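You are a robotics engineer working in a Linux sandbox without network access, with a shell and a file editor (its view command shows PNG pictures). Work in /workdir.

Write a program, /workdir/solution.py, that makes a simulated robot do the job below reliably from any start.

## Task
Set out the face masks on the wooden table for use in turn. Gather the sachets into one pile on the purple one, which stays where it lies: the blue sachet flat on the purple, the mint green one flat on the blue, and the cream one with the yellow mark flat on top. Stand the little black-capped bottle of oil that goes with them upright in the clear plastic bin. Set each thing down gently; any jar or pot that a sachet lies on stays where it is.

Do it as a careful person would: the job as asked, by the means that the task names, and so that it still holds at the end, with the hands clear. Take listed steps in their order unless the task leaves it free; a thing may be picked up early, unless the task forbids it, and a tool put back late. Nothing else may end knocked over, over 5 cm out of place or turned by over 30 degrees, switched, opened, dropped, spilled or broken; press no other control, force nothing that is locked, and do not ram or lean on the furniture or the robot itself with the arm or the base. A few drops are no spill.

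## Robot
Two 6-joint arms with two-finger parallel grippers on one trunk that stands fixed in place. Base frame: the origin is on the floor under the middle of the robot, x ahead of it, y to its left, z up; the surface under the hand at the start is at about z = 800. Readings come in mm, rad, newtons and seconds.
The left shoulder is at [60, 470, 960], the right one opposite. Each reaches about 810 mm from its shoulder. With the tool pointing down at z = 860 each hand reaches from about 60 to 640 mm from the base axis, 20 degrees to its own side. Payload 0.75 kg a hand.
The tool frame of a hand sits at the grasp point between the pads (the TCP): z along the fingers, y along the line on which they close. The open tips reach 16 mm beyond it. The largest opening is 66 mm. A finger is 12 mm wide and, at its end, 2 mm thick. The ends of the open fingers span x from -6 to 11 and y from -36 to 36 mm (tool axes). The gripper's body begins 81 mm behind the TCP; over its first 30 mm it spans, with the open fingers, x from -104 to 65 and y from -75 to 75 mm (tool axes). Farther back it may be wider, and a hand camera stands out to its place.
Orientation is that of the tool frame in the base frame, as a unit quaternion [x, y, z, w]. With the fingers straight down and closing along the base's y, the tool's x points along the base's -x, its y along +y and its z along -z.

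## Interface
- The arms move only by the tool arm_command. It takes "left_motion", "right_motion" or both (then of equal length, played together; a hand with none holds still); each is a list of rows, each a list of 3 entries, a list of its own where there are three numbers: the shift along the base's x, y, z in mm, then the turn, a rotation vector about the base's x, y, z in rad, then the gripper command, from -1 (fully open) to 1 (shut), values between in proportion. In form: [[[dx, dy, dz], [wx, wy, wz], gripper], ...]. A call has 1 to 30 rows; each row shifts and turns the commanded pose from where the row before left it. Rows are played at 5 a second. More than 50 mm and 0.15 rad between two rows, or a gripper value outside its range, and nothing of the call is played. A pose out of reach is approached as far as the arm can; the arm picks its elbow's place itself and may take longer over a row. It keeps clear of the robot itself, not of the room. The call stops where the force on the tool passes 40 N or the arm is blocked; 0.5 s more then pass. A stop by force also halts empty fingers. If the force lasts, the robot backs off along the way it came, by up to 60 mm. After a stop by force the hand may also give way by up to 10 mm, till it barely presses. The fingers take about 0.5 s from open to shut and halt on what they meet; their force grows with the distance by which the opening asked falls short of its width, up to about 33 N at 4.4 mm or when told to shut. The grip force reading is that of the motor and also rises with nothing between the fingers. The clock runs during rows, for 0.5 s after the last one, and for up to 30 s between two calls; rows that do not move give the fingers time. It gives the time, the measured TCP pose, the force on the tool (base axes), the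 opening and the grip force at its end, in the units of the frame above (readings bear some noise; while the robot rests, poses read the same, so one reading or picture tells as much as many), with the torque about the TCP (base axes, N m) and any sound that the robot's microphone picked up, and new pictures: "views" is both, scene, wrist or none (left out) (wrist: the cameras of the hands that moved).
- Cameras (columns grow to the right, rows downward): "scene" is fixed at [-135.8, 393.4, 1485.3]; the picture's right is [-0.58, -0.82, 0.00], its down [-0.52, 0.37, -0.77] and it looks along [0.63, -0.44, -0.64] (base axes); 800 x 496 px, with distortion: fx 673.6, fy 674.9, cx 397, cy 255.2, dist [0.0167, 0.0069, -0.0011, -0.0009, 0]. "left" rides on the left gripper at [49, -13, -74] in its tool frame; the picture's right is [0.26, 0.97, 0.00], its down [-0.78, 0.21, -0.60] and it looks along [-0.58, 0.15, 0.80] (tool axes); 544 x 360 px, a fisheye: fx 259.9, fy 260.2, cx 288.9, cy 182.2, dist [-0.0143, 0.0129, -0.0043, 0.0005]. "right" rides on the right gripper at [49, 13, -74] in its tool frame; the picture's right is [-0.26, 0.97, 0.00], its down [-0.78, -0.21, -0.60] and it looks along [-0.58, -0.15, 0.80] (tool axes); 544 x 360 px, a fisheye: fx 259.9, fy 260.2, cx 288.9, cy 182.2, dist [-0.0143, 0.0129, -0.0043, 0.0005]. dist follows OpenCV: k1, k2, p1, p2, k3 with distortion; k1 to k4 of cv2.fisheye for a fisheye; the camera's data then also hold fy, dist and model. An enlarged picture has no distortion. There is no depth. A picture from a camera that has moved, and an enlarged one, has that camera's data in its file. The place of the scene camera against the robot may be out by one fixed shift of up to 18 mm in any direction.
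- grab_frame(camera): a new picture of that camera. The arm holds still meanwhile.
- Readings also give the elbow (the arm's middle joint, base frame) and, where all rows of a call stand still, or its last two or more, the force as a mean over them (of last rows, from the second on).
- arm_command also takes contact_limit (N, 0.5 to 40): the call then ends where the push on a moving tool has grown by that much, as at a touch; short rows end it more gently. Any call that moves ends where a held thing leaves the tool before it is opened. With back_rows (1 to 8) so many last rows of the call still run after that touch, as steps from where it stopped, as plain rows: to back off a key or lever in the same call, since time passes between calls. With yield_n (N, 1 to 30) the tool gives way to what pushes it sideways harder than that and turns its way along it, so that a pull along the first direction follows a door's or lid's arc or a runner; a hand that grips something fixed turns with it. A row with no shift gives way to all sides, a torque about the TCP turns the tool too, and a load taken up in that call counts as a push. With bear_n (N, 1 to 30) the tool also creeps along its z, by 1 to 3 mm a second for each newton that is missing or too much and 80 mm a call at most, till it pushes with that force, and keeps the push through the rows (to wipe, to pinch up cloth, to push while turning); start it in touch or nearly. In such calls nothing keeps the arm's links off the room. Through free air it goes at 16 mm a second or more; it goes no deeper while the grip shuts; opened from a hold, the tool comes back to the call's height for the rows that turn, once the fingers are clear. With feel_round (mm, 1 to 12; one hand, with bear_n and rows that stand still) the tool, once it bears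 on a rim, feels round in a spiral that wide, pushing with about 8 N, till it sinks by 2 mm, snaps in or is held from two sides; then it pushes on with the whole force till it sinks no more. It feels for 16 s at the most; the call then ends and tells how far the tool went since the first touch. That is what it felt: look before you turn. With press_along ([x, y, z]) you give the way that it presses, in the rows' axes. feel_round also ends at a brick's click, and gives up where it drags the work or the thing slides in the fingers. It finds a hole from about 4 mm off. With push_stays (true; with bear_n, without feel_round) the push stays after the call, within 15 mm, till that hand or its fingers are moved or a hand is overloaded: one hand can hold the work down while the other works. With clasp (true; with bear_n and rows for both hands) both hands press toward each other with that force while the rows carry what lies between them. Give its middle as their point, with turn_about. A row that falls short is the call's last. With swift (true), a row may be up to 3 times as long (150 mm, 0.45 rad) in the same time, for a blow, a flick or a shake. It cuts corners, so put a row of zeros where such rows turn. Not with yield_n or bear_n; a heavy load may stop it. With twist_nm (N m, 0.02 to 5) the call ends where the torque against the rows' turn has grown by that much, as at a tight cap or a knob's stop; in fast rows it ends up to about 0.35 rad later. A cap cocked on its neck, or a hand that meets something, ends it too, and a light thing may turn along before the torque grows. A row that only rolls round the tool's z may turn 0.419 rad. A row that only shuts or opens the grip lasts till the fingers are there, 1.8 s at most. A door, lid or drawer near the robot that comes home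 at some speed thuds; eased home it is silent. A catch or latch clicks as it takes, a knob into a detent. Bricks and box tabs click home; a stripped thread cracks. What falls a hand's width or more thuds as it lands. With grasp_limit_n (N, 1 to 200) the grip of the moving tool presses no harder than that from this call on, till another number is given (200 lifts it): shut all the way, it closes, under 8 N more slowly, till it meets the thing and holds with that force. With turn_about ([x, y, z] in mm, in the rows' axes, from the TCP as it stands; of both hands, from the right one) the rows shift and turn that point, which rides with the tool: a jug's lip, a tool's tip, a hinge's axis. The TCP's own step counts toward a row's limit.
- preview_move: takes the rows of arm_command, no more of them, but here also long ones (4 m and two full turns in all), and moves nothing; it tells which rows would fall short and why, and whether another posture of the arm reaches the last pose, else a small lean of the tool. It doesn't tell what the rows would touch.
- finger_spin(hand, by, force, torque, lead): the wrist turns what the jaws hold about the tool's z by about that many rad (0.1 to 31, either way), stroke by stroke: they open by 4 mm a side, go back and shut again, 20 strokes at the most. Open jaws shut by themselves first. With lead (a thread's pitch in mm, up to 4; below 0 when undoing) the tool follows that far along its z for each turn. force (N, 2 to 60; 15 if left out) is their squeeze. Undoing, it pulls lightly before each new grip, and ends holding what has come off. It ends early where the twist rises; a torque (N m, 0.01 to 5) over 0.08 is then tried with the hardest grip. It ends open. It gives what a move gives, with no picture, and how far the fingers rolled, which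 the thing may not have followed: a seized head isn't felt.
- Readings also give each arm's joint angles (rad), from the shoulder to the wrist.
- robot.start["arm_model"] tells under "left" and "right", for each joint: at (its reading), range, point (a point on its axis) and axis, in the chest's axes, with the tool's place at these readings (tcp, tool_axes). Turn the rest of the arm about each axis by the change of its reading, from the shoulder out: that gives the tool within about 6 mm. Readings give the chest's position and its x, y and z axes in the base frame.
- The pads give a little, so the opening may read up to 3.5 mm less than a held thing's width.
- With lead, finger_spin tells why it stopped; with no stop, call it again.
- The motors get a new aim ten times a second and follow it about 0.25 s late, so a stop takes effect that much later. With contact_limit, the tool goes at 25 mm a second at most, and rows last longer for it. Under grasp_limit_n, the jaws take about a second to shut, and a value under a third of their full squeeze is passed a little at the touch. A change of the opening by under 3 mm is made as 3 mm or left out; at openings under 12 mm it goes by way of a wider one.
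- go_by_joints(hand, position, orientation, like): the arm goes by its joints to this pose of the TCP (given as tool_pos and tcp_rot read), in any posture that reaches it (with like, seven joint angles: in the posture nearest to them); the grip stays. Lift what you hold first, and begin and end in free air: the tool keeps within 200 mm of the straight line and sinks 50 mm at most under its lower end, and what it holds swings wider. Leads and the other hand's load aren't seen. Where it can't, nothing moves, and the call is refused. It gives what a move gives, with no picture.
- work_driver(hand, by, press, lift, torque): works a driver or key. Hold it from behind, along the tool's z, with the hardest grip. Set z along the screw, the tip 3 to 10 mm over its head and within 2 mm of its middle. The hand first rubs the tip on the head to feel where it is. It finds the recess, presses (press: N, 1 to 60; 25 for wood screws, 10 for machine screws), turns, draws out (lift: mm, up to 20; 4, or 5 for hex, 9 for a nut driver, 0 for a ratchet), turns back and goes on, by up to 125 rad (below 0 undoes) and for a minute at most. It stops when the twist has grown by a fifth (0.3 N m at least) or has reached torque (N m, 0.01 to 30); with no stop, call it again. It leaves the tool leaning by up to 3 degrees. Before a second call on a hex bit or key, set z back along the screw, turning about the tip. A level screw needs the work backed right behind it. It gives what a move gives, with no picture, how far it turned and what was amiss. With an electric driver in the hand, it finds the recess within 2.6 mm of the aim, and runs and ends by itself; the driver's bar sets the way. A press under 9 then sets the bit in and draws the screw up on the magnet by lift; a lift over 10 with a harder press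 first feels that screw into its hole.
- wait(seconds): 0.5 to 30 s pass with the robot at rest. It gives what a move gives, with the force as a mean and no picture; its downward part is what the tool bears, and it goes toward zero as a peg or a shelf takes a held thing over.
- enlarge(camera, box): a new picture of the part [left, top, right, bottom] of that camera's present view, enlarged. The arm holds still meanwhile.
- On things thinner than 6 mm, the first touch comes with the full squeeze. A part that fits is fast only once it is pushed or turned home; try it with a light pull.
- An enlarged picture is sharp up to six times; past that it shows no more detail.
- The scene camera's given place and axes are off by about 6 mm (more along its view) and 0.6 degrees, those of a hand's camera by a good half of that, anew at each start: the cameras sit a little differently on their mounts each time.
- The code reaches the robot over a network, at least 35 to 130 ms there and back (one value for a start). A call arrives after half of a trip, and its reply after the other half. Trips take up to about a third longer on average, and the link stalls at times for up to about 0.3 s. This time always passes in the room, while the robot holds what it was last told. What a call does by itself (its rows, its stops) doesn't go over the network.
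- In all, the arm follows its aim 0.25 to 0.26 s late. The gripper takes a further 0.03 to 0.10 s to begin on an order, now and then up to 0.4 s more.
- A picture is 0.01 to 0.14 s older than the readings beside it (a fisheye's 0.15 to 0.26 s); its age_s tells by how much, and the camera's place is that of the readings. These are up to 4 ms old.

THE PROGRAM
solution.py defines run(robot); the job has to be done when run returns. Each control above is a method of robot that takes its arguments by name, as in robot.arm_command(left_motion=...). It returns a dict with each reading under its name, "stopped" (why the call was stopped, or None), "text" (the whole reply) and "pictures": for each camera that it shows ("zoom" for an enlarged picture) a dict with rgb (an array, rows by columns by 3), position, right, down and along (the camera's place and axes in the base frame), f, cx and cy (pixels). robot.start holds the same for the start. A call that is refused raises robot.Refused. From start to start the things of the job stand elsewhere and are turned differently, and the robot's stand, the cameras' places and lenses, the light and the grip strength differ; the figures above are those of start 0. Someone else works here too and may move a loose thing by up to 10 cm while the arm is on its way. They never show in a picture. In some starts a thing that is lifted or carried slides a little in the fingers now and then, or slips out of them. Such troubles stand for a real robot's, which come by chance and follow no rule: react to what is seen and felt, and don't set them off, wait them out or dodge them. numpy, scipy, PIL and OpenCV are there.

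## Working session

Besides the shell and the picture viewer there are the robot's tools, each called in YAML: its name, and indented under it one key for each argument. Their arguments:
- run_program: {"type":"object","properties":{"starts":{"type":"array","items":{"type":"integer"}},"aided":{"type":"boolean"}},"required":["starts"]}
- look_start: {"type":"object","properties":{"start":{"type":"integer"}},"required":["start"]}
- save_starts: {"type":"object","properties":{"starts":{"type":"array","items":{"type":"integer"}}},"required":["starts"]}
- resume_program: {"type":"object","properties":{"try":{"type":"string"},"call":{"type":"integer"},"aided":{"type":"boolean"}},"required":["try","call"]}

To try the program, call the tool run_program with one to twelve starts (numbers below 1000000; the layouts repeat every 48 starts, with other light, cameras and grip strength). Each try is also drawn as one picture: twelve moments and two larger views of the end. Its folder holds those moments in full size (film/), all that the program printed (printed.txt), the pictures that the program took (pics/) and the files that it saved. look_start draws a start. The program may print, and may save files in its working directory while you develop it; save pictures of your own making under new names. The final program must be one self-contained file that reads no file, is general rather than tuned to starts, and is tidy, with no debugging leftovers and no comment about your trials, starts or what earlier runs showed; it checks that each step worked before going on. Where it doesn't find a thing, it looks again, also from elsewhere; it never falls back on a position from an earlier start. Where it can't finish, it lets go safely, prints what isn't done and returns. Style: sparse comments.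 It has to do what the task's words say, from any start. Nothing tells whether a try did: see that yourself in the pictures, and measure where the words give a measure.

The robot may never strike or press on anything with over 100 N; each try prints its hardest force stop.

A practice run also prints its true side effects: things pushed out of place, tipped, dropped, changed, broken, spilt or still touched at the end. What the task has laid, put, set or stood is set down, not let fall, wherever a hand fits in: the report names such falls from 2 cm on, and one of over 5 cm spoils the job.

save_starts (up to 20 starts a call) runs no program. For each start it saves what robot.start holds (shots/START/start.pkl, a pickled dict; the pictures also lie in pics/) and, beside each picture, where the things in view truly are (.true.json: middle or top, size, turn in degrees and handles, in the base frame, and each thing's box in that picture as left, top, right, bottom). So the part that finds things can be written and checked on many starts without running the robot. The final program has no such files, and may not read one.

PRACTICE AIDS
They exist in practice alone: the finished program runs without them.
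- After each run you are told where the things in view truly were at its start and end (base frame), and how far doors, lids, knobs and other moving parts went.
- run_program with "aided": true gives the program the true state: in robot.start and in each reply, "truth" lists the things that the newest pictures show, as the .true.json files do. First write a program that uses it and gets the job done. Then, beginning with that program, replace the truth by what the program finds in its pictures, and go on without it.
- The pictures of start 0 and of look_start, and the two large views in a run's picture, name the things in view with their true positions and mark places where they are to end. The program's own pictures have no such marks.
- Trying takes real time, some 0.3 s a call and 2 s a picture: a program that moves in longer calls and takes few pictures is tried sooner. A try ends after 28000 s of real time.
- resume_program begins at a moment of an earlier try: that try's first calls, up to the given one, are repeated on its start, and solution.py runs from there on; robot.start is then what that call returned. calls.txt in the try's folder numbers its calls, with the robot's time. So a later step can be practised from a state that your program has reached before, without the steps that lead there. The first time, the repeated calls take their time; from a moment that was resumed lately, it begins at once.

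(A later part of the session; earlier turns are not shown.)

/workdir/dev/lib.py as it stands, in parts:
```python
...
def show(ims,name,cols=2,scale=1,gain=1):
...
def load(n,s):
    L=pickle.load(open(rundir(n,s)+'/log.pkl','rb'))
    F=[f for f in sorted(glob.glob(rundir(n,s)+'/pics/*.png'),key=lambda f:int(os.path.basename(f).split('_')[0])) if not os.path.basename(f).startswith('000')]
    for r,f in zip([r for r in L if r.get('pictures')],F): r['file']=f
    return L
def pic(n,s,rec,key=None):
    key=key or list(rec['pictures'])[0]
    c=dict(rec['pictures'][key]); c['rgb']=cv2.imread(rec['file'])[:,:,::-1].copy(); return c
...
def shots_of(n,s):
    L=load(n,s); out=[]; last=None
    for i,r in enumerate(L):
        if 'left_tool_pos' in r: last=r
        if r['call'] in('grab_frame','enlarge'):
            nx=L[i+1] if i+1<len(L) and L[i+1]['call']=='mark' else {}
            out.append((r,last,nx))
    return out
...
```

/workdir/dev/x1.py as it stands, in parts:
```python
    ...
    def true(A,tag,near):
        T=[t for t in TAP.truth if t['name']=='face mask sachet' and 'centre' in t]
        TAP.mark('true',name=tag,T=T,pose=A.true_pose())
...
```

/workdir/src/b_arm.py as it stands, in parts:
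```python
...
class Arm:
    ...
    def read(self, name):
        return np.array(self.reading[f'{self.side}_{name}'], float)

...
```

```bash
cd /workdir; cat src/d_plan.py src/e_job.py
```

```text
# ---------------------------------------------------------------- planning

Solid = namedtuple('Solid', 'place half radius hollow', defaults=(False,))
PLATFORM = Solid(np.array([-120., 0., 783., 0.]), np.array([300., 620., 50.]), 0.)
BITE, SLIP = 22., 3.


def box_skin(*spans, pitch=13.):
    axes = [np.linspace(a, b, int(abs(b - a) / pitch) + 2) for a, b in spans]
    grid = np.stack(np.meshgrid(*axes, indexing='ij'), -1)
    inner = np.zeros(grid.shape[:3], bool)
    inner[1:-1, 1:-1, 1:-1] = True
    return grid[~inner]


def body_skin(side):
    wrist = [[42 * np.cos(a), 42 * np.sin(a), z] for a in np.arange(16) * np.pi / 8 for z in range(-240, -140, 16)]
    return np.concatenate([box_skin((-23, 19), (-75, 75), (-99, -74)),
                           box_skin((-113, -42), (-22, 22), (-137, -90)),
                           box_skin((-42, 10), (-26, 26), (-137, -99)),
                           box_skin((19, 63), -OUTWARD[side] * np.array([4, 29]), (-98, -74)), wrist])


def finger_skin():
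    tip = np.array([[x, y, TIP] for x in (-6, 0, 6) for y in (0, 2)])
    root = np.array([[x, y, -48] for x in (-28, 0, 26) for y in (6, 26)])
    return np.concatenate([*np.linspace(tip, root, 7), root - 13 * UP, root - 26 * UP])


BODY = {side: body_skin(side) for side in SHOULDER}
FINGER = finger_skin()


def cylinder(centre, radius, height):
    return Solid(np.array([centre[0], centre[1], TABLE + height / 2, 0.]), np.array([radius, radius, height / 2]), radius)


def clearance(points, solids):
    points = points.reshape(-1, 3)
    points = points[points[:, 2] < TABLE + 150]
    least = 50.
    for solid in solids:
        local = np.abs((points - solid.place[:3]) @ about(2, solid.place[3]))
        local = local[(local < solid.half + least).all(1)]
        if len(local):
            sideways = rim_distance(local, solid.half, solid.radius)
            if solid.hollow:
                sideways = np.abs(sideways + 3) - 3
            gaps = np.stack([sideways, local[:, 2] - solid.half[2]], 1)
            least = min(least, (norm(np.maximum(gaps, 0)) + np.minimum(gaps.max(1), 0)).min())
    return least


def squeeze(margin, least, ample):
    """The cost of a margin: nothing when ample, 10 at the least, endless below that."""
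    return np.inf if margin < least else 10 * (max(ample - margin, 0) / (ample - least)) ** 2


def room_cost(side, joints, openings, solids, ample=22):
    elbow, wrist, axes = links(side, joints)
    tcp = wrist + HAND * axes[..., 2]
    finger = FINGER + np.multiply.outer(openings / 2, [0, 1, 0])[:, None]
    fingers = np.concatenate([finger, finger * [1, -1, 1]], 1) @ np.swapaxes(axes, 1, 2) + tcp[:, None]
    body = BODY[side] @ np.swapaxes(axes, 1, 2) + tcp[:, None]
    forearm = np.linspace(wrist, elbow, 8) - 40 * UP
    cost = squeeze(body[..., 2].min() - TABLE, 6, 16)
    if np.isfinite(cost):
        cost += squeeze(min(clearance(part, solids) for part in (body, fingers, forearm)), 4, ample)
    return cost


def way_cost(hold, way, solids):
    way = refine(way, 20, .15)
    joints, span = inverse(hold.side, *poses(hold, way))
    if len(way) > 1 and np.abs(np.diff(joints, axis=0)).max() > 1.1:
        return np.inf
    cost = (squeeze(600 - span.max(), 0, 25) + squeeze(joints[:, 4].min(), .2, .45)
            + squeeze(min((joints - LOW).min(), (HIGH - joints).min()), .08, .25))
    return cost + room_cost(hold.side, joints, way[:, 5], solids) if np.isfinite(cost) else cost


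def cheapest(options, count=1):
    """The best of (prior cost, function giving further cost and result), working out as few as possible."""
    found = []
    for prior, work_out in sorted(options, key=lambda option: option[0]):
        if len(found) >= count and prior >= found[count - 1][0]:
            break
        cost, result = work_out()
        if np.isfinite(cost):
            found = sorted(found + [(prior + cost, result)], key=lambda item: item[0])
    return found[:count]


def within_reach(hold, point, span=575.):
    """The waypoint, drawn level towards the shoulder if the arm would be stretched there."""
    tcp, axes = poses(hold, point)
    wrist = tcp - HAND * axes[:, 2] - SHOULDER[hold.side]
    excess = norm(wrist[:2]) - np.sqrt(max(span ** 2 - wrist[2] ** 2, 0))
    return shifted(point, -max(excess, 0) * level(np.arctan2(wrist[1], wrist[0])))


def carry(hold, start, end, solids):
    """The cheaper way round from one raised waypoint to another: its cost and the whole turns added to the heading."""
    near = start[3] + wrap(end[3] - start[3])
    ways = []
    for heading in (near, near - 2 * np.pi * np.sign(near - start[3])):
        way = refine([start, np.r_[end[:3], heading, end[4:]]], 60, .4)
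        way = np.array([start] + [within_reach(hold, point) for point in way[1:]])
        ways.append((way_cost(hold, way, solids) + .5 * abs(heading - start[3]), way))
    return min(ways, key=lambda item: item[0])


Grasp = namedtuple('Grasp', 'hold angle pitch hang')
Lay = namedtuple('Lay', 'turn pitch hang slide')
SHEET = np.stack(np.meshgrid(np.linspace(-79, 79, 14), np.linspace(-57.5, 57.5, 11), 0.), -1).reshape(-1, 3)


def spans(angle):
    """On a line through a sachet's middle, how far the rim and the pinch lie behind, and the foremost point ahead."""
    shares = np.abs(level(angle)[:2]) + 1e-9
    rim = min(*SACHET[:2] / shares, 95)
    return rim, max(rim - BITE, STAND_RADIUS + 2.5), (SACHET[:2] - 4) @ shares + 4


def carry_height(grasp):
    return TABLE + 125 + sum(spans(grasp.angle)[1:])


def grasp_way(grasp, place):
    """Waypoints that put one finger under a sachet's rim, raise the rim, close on it and lift till the sachet hangs."""
    heading, (rim, back, front) = place[3] + grasp.angle, spans(grasp.angle)
    ahead = level(heading)
    across = ahead * np.sin(grasp.pitch) + UP * np.cos(grasp.pitch)
    pinch = place[:3] - ahead * back

    def lower_tip(forward, rise, opening):
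        return waypoint(pinch + ahead * forward + UP * rise + across * opening / 2, heading, grasp.pitch, opening)

    inside = lower_tip(0, -8 - (rim - back) * np.tan(grasp.pitch - 5 * DEG) - .15 * (rim - SACHET[1]), 46)
    hanging = waypoint(pinch + UP * (back + front + 36) + ahead * 20, heading, grasp.hang, 0)
    return np.array([within_reach(grasp.hold, shifted(inside, UP * 130 - ahead * 55)),
                     shifted(inside, UP * 60 - ahead * 38), shifted(inside, -ahead * (rim - back + 12)), inside,
                     lower_tip(-1.5, 2, 26), lower_tip(1, .22 * (back + STAND_RADIUS), 14),
                     waypoint(pinch + UP * .7 * (back + STAND_RADIUS) + ahead * 14, heading, grasp.pitch + 16 * DEG, 0),
                     within_reach(grasp.hold, hanging), within_reach(grasp.hold, shifted(hanging, UP * max(carry_height(grasp) - hanging[2], 0)))])


def droop(pitch):
    return np.interp(pitch / DEG, (30, 40, 70, 85), (56, 63, 86, 90)) * DEG


def lay_way(grasp, lay, pile):
    """Waypoints that land the hanging sachet's far edge on the pile and swing it down flat, and its slope at each."""
    heading, (_, back, front) = pile[3] + lay.turn, spans(grasp.angle)
    ahead, steepest = level(heading), droop(lay.hang)
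    far, free = pile[:3] + ahead * front + UP * 7, back + front + SLIP

    def at(slope, short, length=free):
        pitch = np.interp(slope, (30 * DEG, steepest), (lay.pitch, lay.hang))
        return waypoint(far - ahead * (short + length * np.cos(slope)) + UP * length * np.sin(slope), heading, pitch, 0)

    slopes = np.r_[np.linspace(steepest, 30 * DEG, 4), np.linspace(30 * DEG, np.arcsin(25 / free), 4)[1:]]
    shorts = lay.slide * np.array([1, 1, 1, 1, .3, 0, 0]) + np.array([1, 1, 1, 1, 2, 3, 4]) * lay.pitch * 1.5
    near = within_reach(grasp.hold, at(steepest, shorts[0], free + 55), 590)
    high = within_reach(grasp.hold, shifted(near, UP * (carry_height(grasp) - near[2])))
    return np.array([high, near, *map(at, slopes, shorts)]), np.r_[steepest, steepest, slopes]


def release_way(hold, last):
    ahead, pitch = level(last[3]), last[4]
    opened = np.r_[last[:3] + 7 * (ahead * np.sin(pitch) + UP * np.cos(pitch)), last[3:5], 14]
    drawn = shifted(opened, -ahead * (5 + 20 * np.cos(pitch)))
    return np.array([last, opened, drawn, shifted(drawn, UP * 70 - ahead * 15), within_reach(hold, shifted(drawn, UP * 150 - ahead * 20))])


def sheet_points(grasp, way, slopes):
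    grid = SHEET @ about(2, grasp.angle) + [spans(grasp.angle)[1], 0, 0]
    rows = refine(np.c_[way[:, :4], slopes], 15, .15)
    return grid @ np.swapaxes(about(2, rows[:, 3]) @ about(1, rows[:, 4]), 1, 2) + rows[:, None, :3]


def lay_options(grasp, pile, solids):
    def work_out(lay):
        way, slopes = lay_way(grasp, lay, pile)
        cost = way_cost(grasp.hold, way[2:3], solids)
        if np.isfinite(cost):
            cost = way_cost(grasp.hold, way[-1:], solids)
        if np.isfinite(cost):
            cost = way_cost(grasp.hold, np.r_[way, release_way(grasp.hold, way[-1])[1:]], solids)
        if np.isfinite(cost):
            cost += squeeze(clearance(sheet_points(grasp, way, slopes), solids), -6, 16)
        return cost, lay

    options = []
    pitches = (38, 70, 0), (38, 40, 2), (47, 70, .5), (47, 48, 2), (57, 75, 2), (57, 57, 3), (67, 80, 5), (78, 85, 10)
    for step, (pitch, hang, strain), slide in product(range(36), pitches, SLIDES):
        lay = Lay(step * 10 * DEG, pitch * DEG, hang * DEG, slide)
        askew = abs(wrap(lay.turn - grasp.angle, np.pi)) / DEG
        options.append((.2 * min(askew, 50) + strain + slide / 3, lambda lay=lay: work_out(lay)))
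    return options


SLIDES = (0, 20, 45)


def plan_sachet(place, pile, around_place, around_pile):
    def grasps(hold, angle):
        def work_out(grasp):
            return way_cost(hold, grasp_way(grasp, place), around_place), grasp

        return [(abs(pitch - 20) / 4 + (70 - hang) / 12,
                 lambda grasp=Grasp(hold, angle + half * np.pi, pitch * DEG, hang * DEG): work_out(grasp))
                for half, pitch, hang in product((0, 1), (16, 20, 24, 29), (70, 55, 42))]

    def work_out(hold, angle):
        best = np.inf, None
        takes = cheapest(grasps(hold, angle), 4)
        lays = cheapest(lay_options(takes[0][1], pile, around_pile), 3) if takes else []
        for (take_cost, grasp), (lay_cost, lay) in product(takes, lays):
            if take_cost + lay_cost < best[0]:
                cost = carry(hold, grasp_way(grasp, place)[-1], lay_way(grasp, lay, pile)[0][0], around_pile)[0]
                best = min(best, (take_cost + lay_cost + cost, (grasp, lay)), key=lambda item: item[0])
        return best

    angles = {90: 0, 78: 2, 102: 2, 66: 4, 114: 4, 0: 4, 14: 6, 166: 6, 36: 7, 144: 7}
    options = [(prior + (camera < 0), lambda hold=Hold(side, -camera * OUTWARD[side] * np.pi / 2), angle=angle * DEG:
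                work_out(hold, angle)) for side, camera, (angle, prior) in product(SHOULDER, (1, -1), angles.items())]
    found = cheapest(options)
    if not found:
        raise Trouble('there is no way to take the sachet to the pile')
    plan_sachet.cost = found[0][0]
    return found[0][1]


def viewpoints(side, target, distance):
    """The cost, side and joint angles of postures in which a hand's camera has the target in clear view."""
    hold, found = Hold(side, 0), []
    bearing = np.arctan2(*(target - SHOULDER[side])[1::-1])
    for pitch, aside, farther in product((88, 76, 64, 52), (0, 35, -35), (0, 50, 100)):
        point = waypoint(np.zeros(3), bearing + aside * DEG, pitch * DEG, 66)
        axes = poses(hold, point)[1]
        sight = axes @ [-.22, 0, .975]
        point[:3] = target - sight * (distance + farther) - axes @ [49, -13 * OUTWARD[side], -74 - TIP]
        if point[2] > TABLE + 150:
            cost = way_cost(hold, point[None], ()) + (88 - pitch) / 6 + abs(aside) / 12 + farther / 20
            found.append((cost, side, inverse(side, *poses(hold, point))[0]))
    return [view for view in found if np.isfinite(view[0])]


# ---------------------------------------------------------------- the job

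OVERVIEW = ((400, 220), (570, 170), (420, -10), (380, -150), (510, -170))
WIDER = ((300, 80), (640, 20), (330, 340), (560, 350), (330, -280), (720, 200), (450, 480), (470, -320))
PINCH_FORCE = dict(blue=6, mint=3, cream=12)


class Job:
    def __init__(self, robot):
        self.world, self.shots, self.hints, self.stands, self.piled = World(), [], {}, {}, ['purple']
        self.arms = {side: Arm(robot, side) for side in SHOULDER}
        self.out, self.empty_force = {'left', 'right'}, {}

    def solids(self, without=None):
        world = self.world
        solids = [PLATFORM] + [stand for name, stand in self.stands.items() if name != without]
        for name, place in world.sachets.items():
            if name != without and place[2] > TABLE + 30:
                solids += [Solid(place, SACHET, 8.), cylinder(place, STAND_RADIUS, place[2] - TABLE)]
        if 'bottle' in world.known and without != 'bottle':
            solids.append(cylinder(world['bottle'], BOTTLE_RADIUS, BOTTLE_HEIGHT))
        if 'bin' in world.known:
            solids.append(Solid(world['bin'], BIN, 16., without == 'bottle'))
        return solids

    def park(self, side):
        rest = waypoint([290, 540 * OUTWARD[side], 1090], 15 * DEG * OUTWARD[side], 80 * DEG, 66)
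        self.arms[side].swing(inverse(side, *poses(Hold(side, 0), rest))[0], 66, self.solids())
        self.out.discard(side)

    def use(self, side):
        for other in self.out - {side}:
            self.park(other)
        self.out.add(side)
        return self.arms[side]

    # ---- looking

    def identify(self, shot, name):
        """Looks for a sachet all over a picture; only a whole outline tells its height."""
        on_table = name == 'purple'
        heights = TABLE + SACHET[2] + np.array(STAND_HEIGHTS[:1] if on_table else STAND_HEIGHTS)
        doubt, slack = [30, 30, .5 if on_table else 20, .4], shot.slack
        for score, place in search_sachet(shot, name, heights, self.world.sachets):
            if score < .25:
                return
            self.hints[name] = max(self.hints.get(name, (0,)), (score, *place[:3]))
            trial = self.world.copy()
            trial.put(name, place, doubt)
            points = trial.update(shot, list(trial.sachets))[name]
            shot.slack = slack
            shot.calibrate(self.world[shot.side])
            if score > .45 and sides_seen(points) >= 3 and len(points) >= 45 and abs(trial[name][2] - place[2]) < 10:
                self.world.put(name, trial[name], doubt)
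                return

    def look(self, arm, watch=None, held=None, seek=()):
        """Takes a picture into the estimate. Tells whether the watched sachet shows where it is thought to be."""
        shot = arm.shoot()
        if held is not None:
            shot.calibrate(self.world[arm.side])
            blank(shot.clear, shot.pixels(held), 12)
        self.world.aim(shot)
        for name in seek:
            if name not in self.world.known:
                self.identify(shot, name)
        worlds = [self.world]
        if watch in self.world.known:
            worlds.append(self.world.copy())
            worlds[1].put(watch, self.world[watch], [15, 15, 3, .2])
        fits, first = [], shot.slack
        for world in worlds:
            shot.slack = first
            shot.calibrate(world[arm.side])
            fits.append((len(world.update(shot, list(world.sachets)).get(watch, ())), shot.slack))
        moved = fits[-1][0] > 1.15 * fits[0][0] + 6
        self.world, (count, shot.slack) = worlds[moved], fits[moved]
        shot.calibrate(self.world[arm.side])
        arm.offsets, arm.slack = self.world[arm.side][:6], shot.slack[:3].copy()
        self.shots.append(shot)
        if watch in self.world.known:
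            return count >= .4 * shot.shows(placed(self.world[watch], EDGE), self.world.sachets, watch).sum() and count > 12
        return False

    def view(self, target, distance=340., choice=0, **options):
        views = [(cost + 3 * (side not in self.out), side, joints)
                 for side in SHOULDER for cost, side, joints in viewpoints(side, np.array(target, float), distance)]
        if not views:
            return False
        _, side, joints = sorted(views, key=lambda view: view[0])[choice % len(views)]
        arm = self.use(side)
        arm.swing(joints - arm.offsets, 66, self.solids())
        return self.look(arm, **options)

    def find_sachet(self, name):
        spots = iter(OVERVIEW + WIDER)
        for attempt in range(18):
            if name in self.world.known:
                return
            hint = self.hints.pop(name, None)
            if hint and attempt % 4 < 3:
                self.view(hint[1:], 380, 3 * (attempt % 4), seek=[name])
            else:
                self.view([*next(spots, OVERVIEW[0]), TABLE + 30], 400, seek=[name])
        if name not in self.world.known:
            raise Trouble(f'the {name} sachet is not to be seen')

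    def recent(self, count):
        for shot in self.shots[-count:]:
            shot.calibrate(self.world[shot.side])
        return self.shots[-count:]

    def survey(self):
        for spot in OVERVIEW:
            self.view([*spot, TABLE + 30], 400, seek=ORDER)
        for name in ORDER:
            self.find_sachet(name)
        shots = self.recent(len(self.shots))
        self.world.put_beside('bottle', search_bottle(shots, self.world.sachets)[1])
        self.world.put_beside('bin', search_bin(shots, self.world.sachets)[1])

    # ---- sachets

    def holds(self, arm):
        return arm.read('width') > .5 or arm.read('finger_force') > self.empty_force[arm.side] + 3

    def pile(self):
        places = np.array([self.world[name] for name in self.piled])
        return np.r_[places[0, :2], TABLE + SACHET[2] * (2 * len(places) - 1), places[0, 3]]

    def pick(self, name, grasp):
        arm, hold = self.use(grasp.hold.side), grasp.hold

        def way():
            return grasp_way(grasp, self.world[name])

        arm.swing(arm.solve(hold, way()[:1])[0], 46, self.solids())
        if arm.side not in self.empty_force:
            arm.grip(0)
            arm.pause(1)
            self.empty_force[arm.side] = arm.read('finger_force')
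            arm.grip(46)
        for step in range(3):
            if not self.look(arm, watch=name) and step < 2:
                raise Trouble(f'the {name} sachet is not where it was')
            arm.go(hold, way()[step:step + 2], 12 if step < 2 else 8, exact=step > 0)
        way, place = way(), self.world[name]
        arm.go(hold, way[3:6], 4)
        arm.grip(0, grasp_limit_n=PINCH_FORCE[name])
        arm.pause()
        self.world.known.discard(name)
        self.stands[name] = cylinder(place, STAND_RADIUS, place[2] - SACHET[2] - TABLE)
        if not self.holds(arm):
            raise Trouble(f'the fingers missed the {name} sachet')
        way[5, 5] = 0
        arm.go(hold, way[5:])
        return way[-1]

    def lay(self, name, grasp, lay, raised):
        arm, hold = self.arms[grasp.hold.side], grasp.hold
        carried = carry(hold, raised, lay_way(grasp, lay, self.pile())[0][0], self.solids())[1]
        arm.slack[:] = 0
        arm.go(hold, carried, 20)
        for step in range(2):
            way, slopes = lay_way(grasp, lay, self.pile())
            self.look(arm, watch=self.piled[-1], held=sheet_points(grasp, way[step:step + 1], slopes[step:step + 1]))
            way = lay_way(grasp, lay, self.pile())[0]
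            arm.go(hold, way[1:] if step else way[:2], 8 if step else 12, exact=True)
        away = release_way(hold, way[-1])
        arm.go(hold, away[:2], 6)
        arm.go(hold, away[1:3], 5)
        arm.go(hold, away[2:], 15)
        pile = self.pile()
        self.world.put(name, pile + [0, 0, 2 * SACHET[2], lay.turn - grasp.angle], [12, 12, 1, .15])
        self.view(pile[:3], 300, watch=name)
        self.piled.append(name)

    def stack(self, name):
        grasp, lay = plan_sachet(self.world[name], self.pile(), self.solids(name), self.solids(name) + [
            cylinder(self.world[name], STAND_RADIUS, self.world[name][2] - TABLE)])
        self.lay(name, grasp, lay, self.pick(name, grasp))

    def do(self):
        self.use('left')
        self.survey()
        for name in ORDER[1:]:
            self.stack(name)


def run(robot):
    Job(robot).do()
```

```bash
cd /workdir; cat dev/mk.sh dev/aid.py dev/hook.py dev/spy.py dev/lib.py dev/tplan.py; ls runs | tail -30; ls shots | head -3; ls shots/0
```

```text
#!/bin/bash
cd /workdir; cat src/[a-y]_*.py "$@" dev/hook.py > solution.py; python -m py_compile solution.py


def name_truth(T):
    o={}; S=sorted({(tuple(t['centre']),t['yaw']) for t in T if t['name']=='face mask sachet' and 'centre' in t and 'yaw' in t})
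    for c,y in S:
        n='blue' if c[2]>880 else 'purple' if c[2]<820 else 'mint' if 'cream' in o else 'cream'
        o[n]=np.array([c[0],c[1],c[2]+.5,np.radians(y+90)])
    for t in T:
        if 'centre' not in t: continue
        if t['name']=='oil dropper bottle': o['bottle']=np.array([*t['centre'],0.])
        if t['name']=='clear organiser bin': o['bin']=np.array([*t['centre'],np.radians(t['yaw']+90)])
    return o


import pickle as _pk, time as _time, traceback as _tb
class _Tap:
    def __init__(s, robot):
        s._r = robot; s.start = robot.start; s.Refused = robot.Refused; s.log = []; s.n = 0; s.truth = robot.start.get('truth')
    def mark(s, tag, **kw): s.log.append(dict(call='mark', tag=tag, n=s.n, **kw))
    def __getattr__(s, name):
        f = getattr(s._r, name)
        def call(**kw):
            r = f(**kw); s.n += 1
            d = {k: v for k, v in r.items() if k != 'pictures'}
            d['pictures'] = {c: {k: v for k, v in p.items() if k != 'rgb'} for c, p in (r.get('pictures') or {}).items()}
            d.update(call=name, kw=kw, n=s.n); s.log.append(d)
            if r.get('truth'): s.truth = r['truth']
            return r
        return call
_run = run
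def run(robot):
    global TAP
    np.set_printoptions(suppress=True, precision=2, linewidth=200)
    TAP = _Tap(robot); TAP.mark('start', **{k: v for k, v in robot.start.items() if k not in ('pictures', 'arm_model', 'text')})
    try: _run(TAP)
    except Trouble as e: print('TROUBLE',TAP.n,e)
    except Exception: print(_tb.format_exc()[-900:])
    finally: _pk.dump(TAP.log, open('log.pkl', 'wb'))


def _spy():
    S=type('S',(),{})()
    def woken(near):
        T=[t for t in (TAP.truth or []) if t['name']=='face mask sachet' and 'corners' in t and norm(np.array(t['centre'])-near)<130]
        return max(T,key=lambda t:t['centre'][2]+t['top_z']) if T else None
    look0=Job.look
    def look(self,arm,**kw):
        r=look0(self,arm,**kw); w=self.world
        TAP.mark('look',side=arm.side,kw={k:v for k,v in kw.items()},ok=r,mean=w.mean.copy(),known=set(w.known),slack=self.shots[-1].slack,spread=w.spread.copy())
        if kw.get('watch') and not r: print('<%s? %d>'%(kw['watch'][:2],TAP.n),end='')
        return r
    Job.look=look
    pick0=Job.pick
    def pick(self,name,g):
        print(name[:2],'%s%s f%d p%d/%d'%(g.hold.side[0],'u' if g.hold.roll*OUTWARD[g.hold.side]<0 else 'd',round(g.angle/DEG)%180,round(g.pitch/DEG),round(g.hang/DEG)),end=' ')
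        TAP.mark('pick',name=name,grasp=tuple(g[1:])); r=pick0(self,name,g)
        if TAP.truth:
            T=name_truth(TAP.start['truth']); arm=self.arms[g.hold.side]
            TAP.grab_frame(camera=arm.side); p,R=arm.true_pose(); tip=p+15*R[:,2]-(self.world[name]-T[name])[:3]; t=woken(tip)
            if t: d=t['centre']-tip; print('[slip %.0f side %.0f]'%(norm(d)-spans(g.angle)[1],d@level(r[3]+np.pi/2)),end=' ')
        return r
    Job.pick=pick
    lay0=Job.lay
    def lay(self,name,g,l,raised):
        pile=self.pile()
        try: lay0(self,name,g,l,raised)
        finally: print('> %+d p%d/%d s%d'%(round(wrap(pile[3]+l.turn)/DEG),round(l.pitch/DEG),round(l.hang/DEG),l.slide),end=' ')
        H=about(2,pile[3]+l.turn); print('seen %d %d'%tuple(((self.world[name]-self.world['purple'])[:3]@H)[:2].round()),end=' ')
        t=woken(pile[:3]+[0,0,5])
        if t:
            C=np.array(t['corners']); e=max((C[1]-C[0],C[2]-C[1]),key=norm)
            print('true %d %d tw %d'%(*((np.array(t['centre'])-name_truth(TAP.start['truth'])['purple'][:3])@H).round()[:2],wrap(np.arctan2(e[1],e[0])-(pile[3]+l.turn-g.angle),np.pi)/DEG),end='')
        print()
    Job.lay=lay
_spy()
import glob,json,pickle,time,os,sys
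for f in sorted(glob.glob('/workdir/src/[a-y]_*.py')): exec(compile(open(f).read(),f,'exec'))
np.set_printoptions(suppress=True,precision=2,linewidth=170)
def name_truth(T):
    o={}; S=sorted({(tuple(t['centre']),t['yaw']) for t in T if t['name']=='face mask sachet' and 'centre' in t and 'yaw' in t})
    for c,y in S:
        n='blue' if c[2]>880 else 'purple' if c[2]<820 else 'mint' if 'cream' in o else 'cream'
        o[n]=np.array([c[0],c[1],c[2]+.5,np.radians(y+90)])
    for t in T:
        if 'centre' not in t: continue
        if t['name']=='oil dropper bottle': o['bottle']=np.array([*t['centre'],0.])
        if t['name']=='clear organiser bin': o['bin']=np.array([*t['centre'],np.radians(t['yaw']+90)])
    return o
def truth(s):
    T=[]
    for c in ['scene','left','right']: T+=[t for t in json.load(open(f'/workdir/shots/{s%48}/pics/000_{c}.true.json'))['things'] if 'centre' in t]
    return name_truth(T)
def start(s): return pickle.load(open(f'/workdir/shots/{s}/start.pkl','rb'))
def show(ims,name,cols=2,scale=1,gain=1):
    ims=[np.clip(i.astype(float)*gain,0,255).astype(np.uint8) for i in ims]
    ims=[np.dstack([i]*3) if i.ndim==2 else i for i in ims]
    H=max(i.shape[0] for i in ims); W=max(i.shape[1] for i in ims)
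    ims=[cv2.copyMakeBorder(i,0,H-i.shape[0],0,W-i.shape[1],cv2.BORDER_CONSTANT) for i in ims]
    while len(ims)%cols: ims.append(ims[0]*0)
    im=np.vstack([np.hstack(ims[i:i+cols]) for i in range(0,len(ims),cols)])
    if scale!=1: im=cv2.resize(im,None,fx=scale,fy=scale,interpolation=cv2.INTER_AREA)
    cv2.imwrite(f'/workdir/view/{name}.png',im[:,:,::-1])
def rundir(n,s): return f'/workdir/runs/{int(n):03d}_start{s}'
def load(n,s):
    L=pickle.load(open(rundir(n,s)+'/log.pkl','rb'))
    F=[f for f in sorted(glob.glob(rundir(n,s)+'/pics/*.png'),key=lambda f:int(os.path.basename(f).split('_')[0])) if not os.path.basename(f).startswith('000')]
    for r,f in zip([r for r in L if r.get('pictures')],F): r['file']=f
    return L
def pic(n,s,rec,key=None):
    key=key or list(rec['pictures'])[0]
    c=dict(rec['pictures'][key]); c['rgb']=cv2.imread(rec['file'])[:,:,::-1].copy(); return c
class FakeArm(Arm):
    def __init__(s,side,reading): s.side=side; s.reading=reading
def shots_of(n,s):
    L=load(n,s); out=[]; last=None
    for i,r in enumerate(L):
        if 'left_tool_pos' in r: last=r
        if r['call'] in('grab_frame','enlarge'):
            nx=L[i+1] if i+1<len(L) and L[i+1]['call']=='mark' else {}
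            out.append((r,last,nx))
    return out
def scatter(series,title='',W=520,H=340,xl=None,yl=None):
    im=np.full((H,W,3),255,np.uint8); A=np.concatenate([np.array(p,float).reshape(-1,2) for p,c in series])
    xl=xl or (A[:,0].min(),A[:,0].max()+1e-9); yl=yl or (A[:,1].min(),A[:,1].max()+1e-9)
    f=lambda x,y:(int(40+(x-xl[0])/(xl[1]-xl[0])*(W-50)),int(H-20-(y-yl[0])/(yl[1]-yl[0])*(H-40)))
    for t in np.linspace(0,1,6):
        x=xl[0]+t*(xl[1]-xl[0]); y=yl[0]+t*(yl[1]-yl[0])
        cv2.line(im,f(x,yl[0]),f(x,yl[1]),(225,)*3); cv2.line(im,f(xl[0],y),f(xl[1],y),(225,)*3)
        cv2.putText(im,'%.3g'%x,(f(x,0)[0]-14,H-5),0,.38,(0,0,0)); cv2.putText(im,'%.3g'%y,(1,f(0,y)[1]+4),0,.38,(0,0,0))
    for p,c in series:
        for x,y in np.array(p,float).reshape(-1,2): cv2.circle(im,f(x,y),2,c,-1)
    cv2.putText(im,title,(45,14),0,.5,(0,0,0)); return im
def why(hold,way,solids):
    way=refine(way,20,.15); j,span=inverse(hold.side,*poses(hold,way))
    elbow,wrist,axes=links(hold.side,j); tcp=wrist+HAND*axes[...,2]
    finger=FINGER+np.multiply.outer(way[:,5]/2,[0,1,0])[:,None]
    fingers=np.concatenate([finger,finger*[1,-1,1]],1)@np.swapaxes(axes,1,2)+tcp[:,None]; body=BODY[hold.side]@np.swapaxes(axes,1,2)+tcp[:,None]
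    m=np.minimum(j-LOW,HIGH-j).min(0)
    return 'jump %.2f span %d q5 %.2f lim %.2f(j%d) table %d body %d fing %d arm %d'%(np.abs(np.diff(j,axis=0)).max() if len(j)>1 else 0,span.max(),j[:,4].min(),m.min(),m.argmin(),body[...,2].min()-TABLE,clearance(body,solids),clearance(fingers,solids),clearance(np.linspace(wrist,elbow,8)-40*UP,solids))
def scene(s,n='blue'):
    W=truth(s); i=ORDER.index(n)
    base=[PLATFORM,cylinder(W['bottle'],16,83),Solid(W['bin'],BIN,15.)]+[Solid(W[k],SACHET,8.) for k in ORDER[i+1:]]
    st={k:cylinder(W[k],37,W[k][2]-802.5) for k in ORDER[1:]}
    return W,base+[v for k,v in st.items() if k!=n],base+list(st.values())
exec(open('/workdir/dev/lib.py').read())
from multiprocessing import Pool
def one(s):
    W=truth(s); out='%2d'%s; t0=time.time()
    pile=W['purple'].copy()
    for i,n in enumerate(ORDER[1:]):
        base=[PLATFORM,cylinder(W['bottle'],16,83),Solid(W['bin'],BIN,15.)]+[Solid(W[k],SACHET,8.) for k in ORDER[i+2:]]
        st={k:cylinder(W[k],37,W[k][2]-802.5) for k in ORDER[1:]}
        try: g,l=plan_sachet(W[n],pile,base+[v for k,v in st.items() if k!=n],base+list(st.values()))
        except Trouble: out+=' | NONE'; continue
        finally: pile[2]+=5
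        out+=' |%3d %s%s f%3d h%+4d p%d/%d >%+4d a%2d p%d/%d s%2d'%(plan_sachet.cost,g.hold.side[0],'u' if g.hold.roll*OUTWARD[g.hold.side]<0 else 'd',round(g.angle/DEG)%180,round(wrap(W[n][3]+g.angle)/DEG),round(g.pitch/DEG),round(g.hang/DEG),round(wrap(pile[3]+l.turn)/DEG),round(abs(wrap(l.turn-g.angle,np.pi))/DEG),round(l.pitch/DEG),round(l.hang/DEG),l.slide)
        if os.environ.get('ONLY'): break
    return out+' %ds'%(time.time()-t0)
if __name__=='__main__':
    S=[int(a) for a in sys.argv[1:]] or range(48)
    with Pool(2) as p:
        for o in p.imap(one,S): print(o,flush=True)
013_start10
013_start15
013_start17
013_start28
013_start36
013_start42
013_start44
013_start7
014_start1
014_start21
014_start29
014_start3
014_start35
014_start4
015_start21
015_start29
015_start3
015_start4
016_start0
016_start10
016_start21
016_start22
016_start29
016_start3
016_start4
017_start10
017_start21
018_start21
019_start21
019_start29
0
1
10
pics
start.pkl
```

View /workdir/start0/pics/000_scene.png

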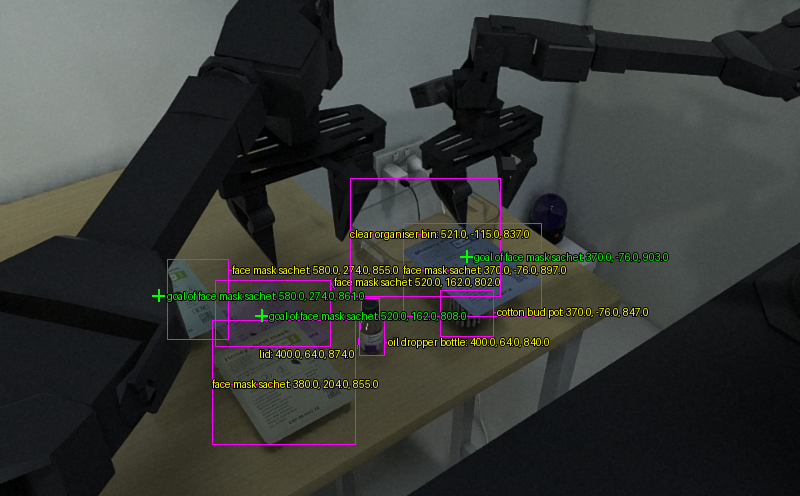

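```bash
cd /workdir; cat > /tmp/v.py <<'E'
exec(open('/workdir/dev/lib.py').read())
ims=[]
for n,s,idx in ((19,29,(0,2,-1)),(16,10,(2,3,-1))):
    S=shots_of(n,s)
    for i in idx: ims.append(pic(n,s,S[i][0])['rgb'])
show(ims,'a',3,1,1.3)
E
python /tmp/v.py; python - <<'E'
import json
for t in json.load(open('/workdir/shots/0/pics/000_scene.true.json'))['things']: print({k:v for k,v in t.items() if k not in('box','corners')})
E
```

```text
{'name': 'oil dropper bottle', 'centre': [400.0, 64.0, 840.0], 'size': [32.0, 32.0, 80.0], 'yaw': -90.0, 'tilt': 0, 'foot_top_z': [800.0, 880.0]}
{'name': 'face mask sachet', 'centre': [370.0, -76.0, 897.0], 'size': [115.0, 158.0, 5.0], 'yaw': -90.0, 'tilt': 0, 'foot_top_z': [895.0, 900.0]}
{'name': 'face mask sachet', 'centre': [520.0, 162.0, 802.0], 'size': [115.0, 158.0, 5.0], 'yaw': 96.0, 'tilt': 0, 'foot_top_z': [800.0, 805.0]}
{'name': 'face mask sachet', 'centre': [580.0, 274.0, 855.0], 'size': [115.0, 158.0, 5.0], 'yaw': -90.0, 'tilt': 0, 'foot_top_z': [853.0, 858.0]}
{'name': 'face mask sachet', 'centre': [380.0, 204.0, 855.0], 'size': [115.0, 158.0, 5.0], 'yaw': -90.0, 'tilt': 0, 'foot_top_z': [853.0, 858.0]}
{'name': 'cotton bud pot', 'centre': [370.0, -76.0, 847.0], 'size': [74.0, 74.0, 95.0], 'yaw': -90.0, 'tilt': 0, 'foot_top_z': [800.0, 895.0]}
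{'name': 'lid', 'centre': [400.0, 64.0, 874.0], 'size': [24.0, 24.0, 18.0], 'yaw': -90.0, 'tilt': 0, 'foot_top_z': [865.0, 883.0]}
{'name': 'clear organiser bin', 'centre': [521.0, -115.0, 837.0], 'size': [146.0, 206.0, 75.0], 'yaw': -176.0, 'tilt': 0, 'foot_top_z': [800.0, 875.0]}
{'name': 'clay mask jar', 'centre': [380.0, 204.0, 825.0], 'size': [64.0, 64.0, 49.0], 'yaw': -90.0, 'tilt': 0, 'foot_top_z': [800.0, 849.0]}
```

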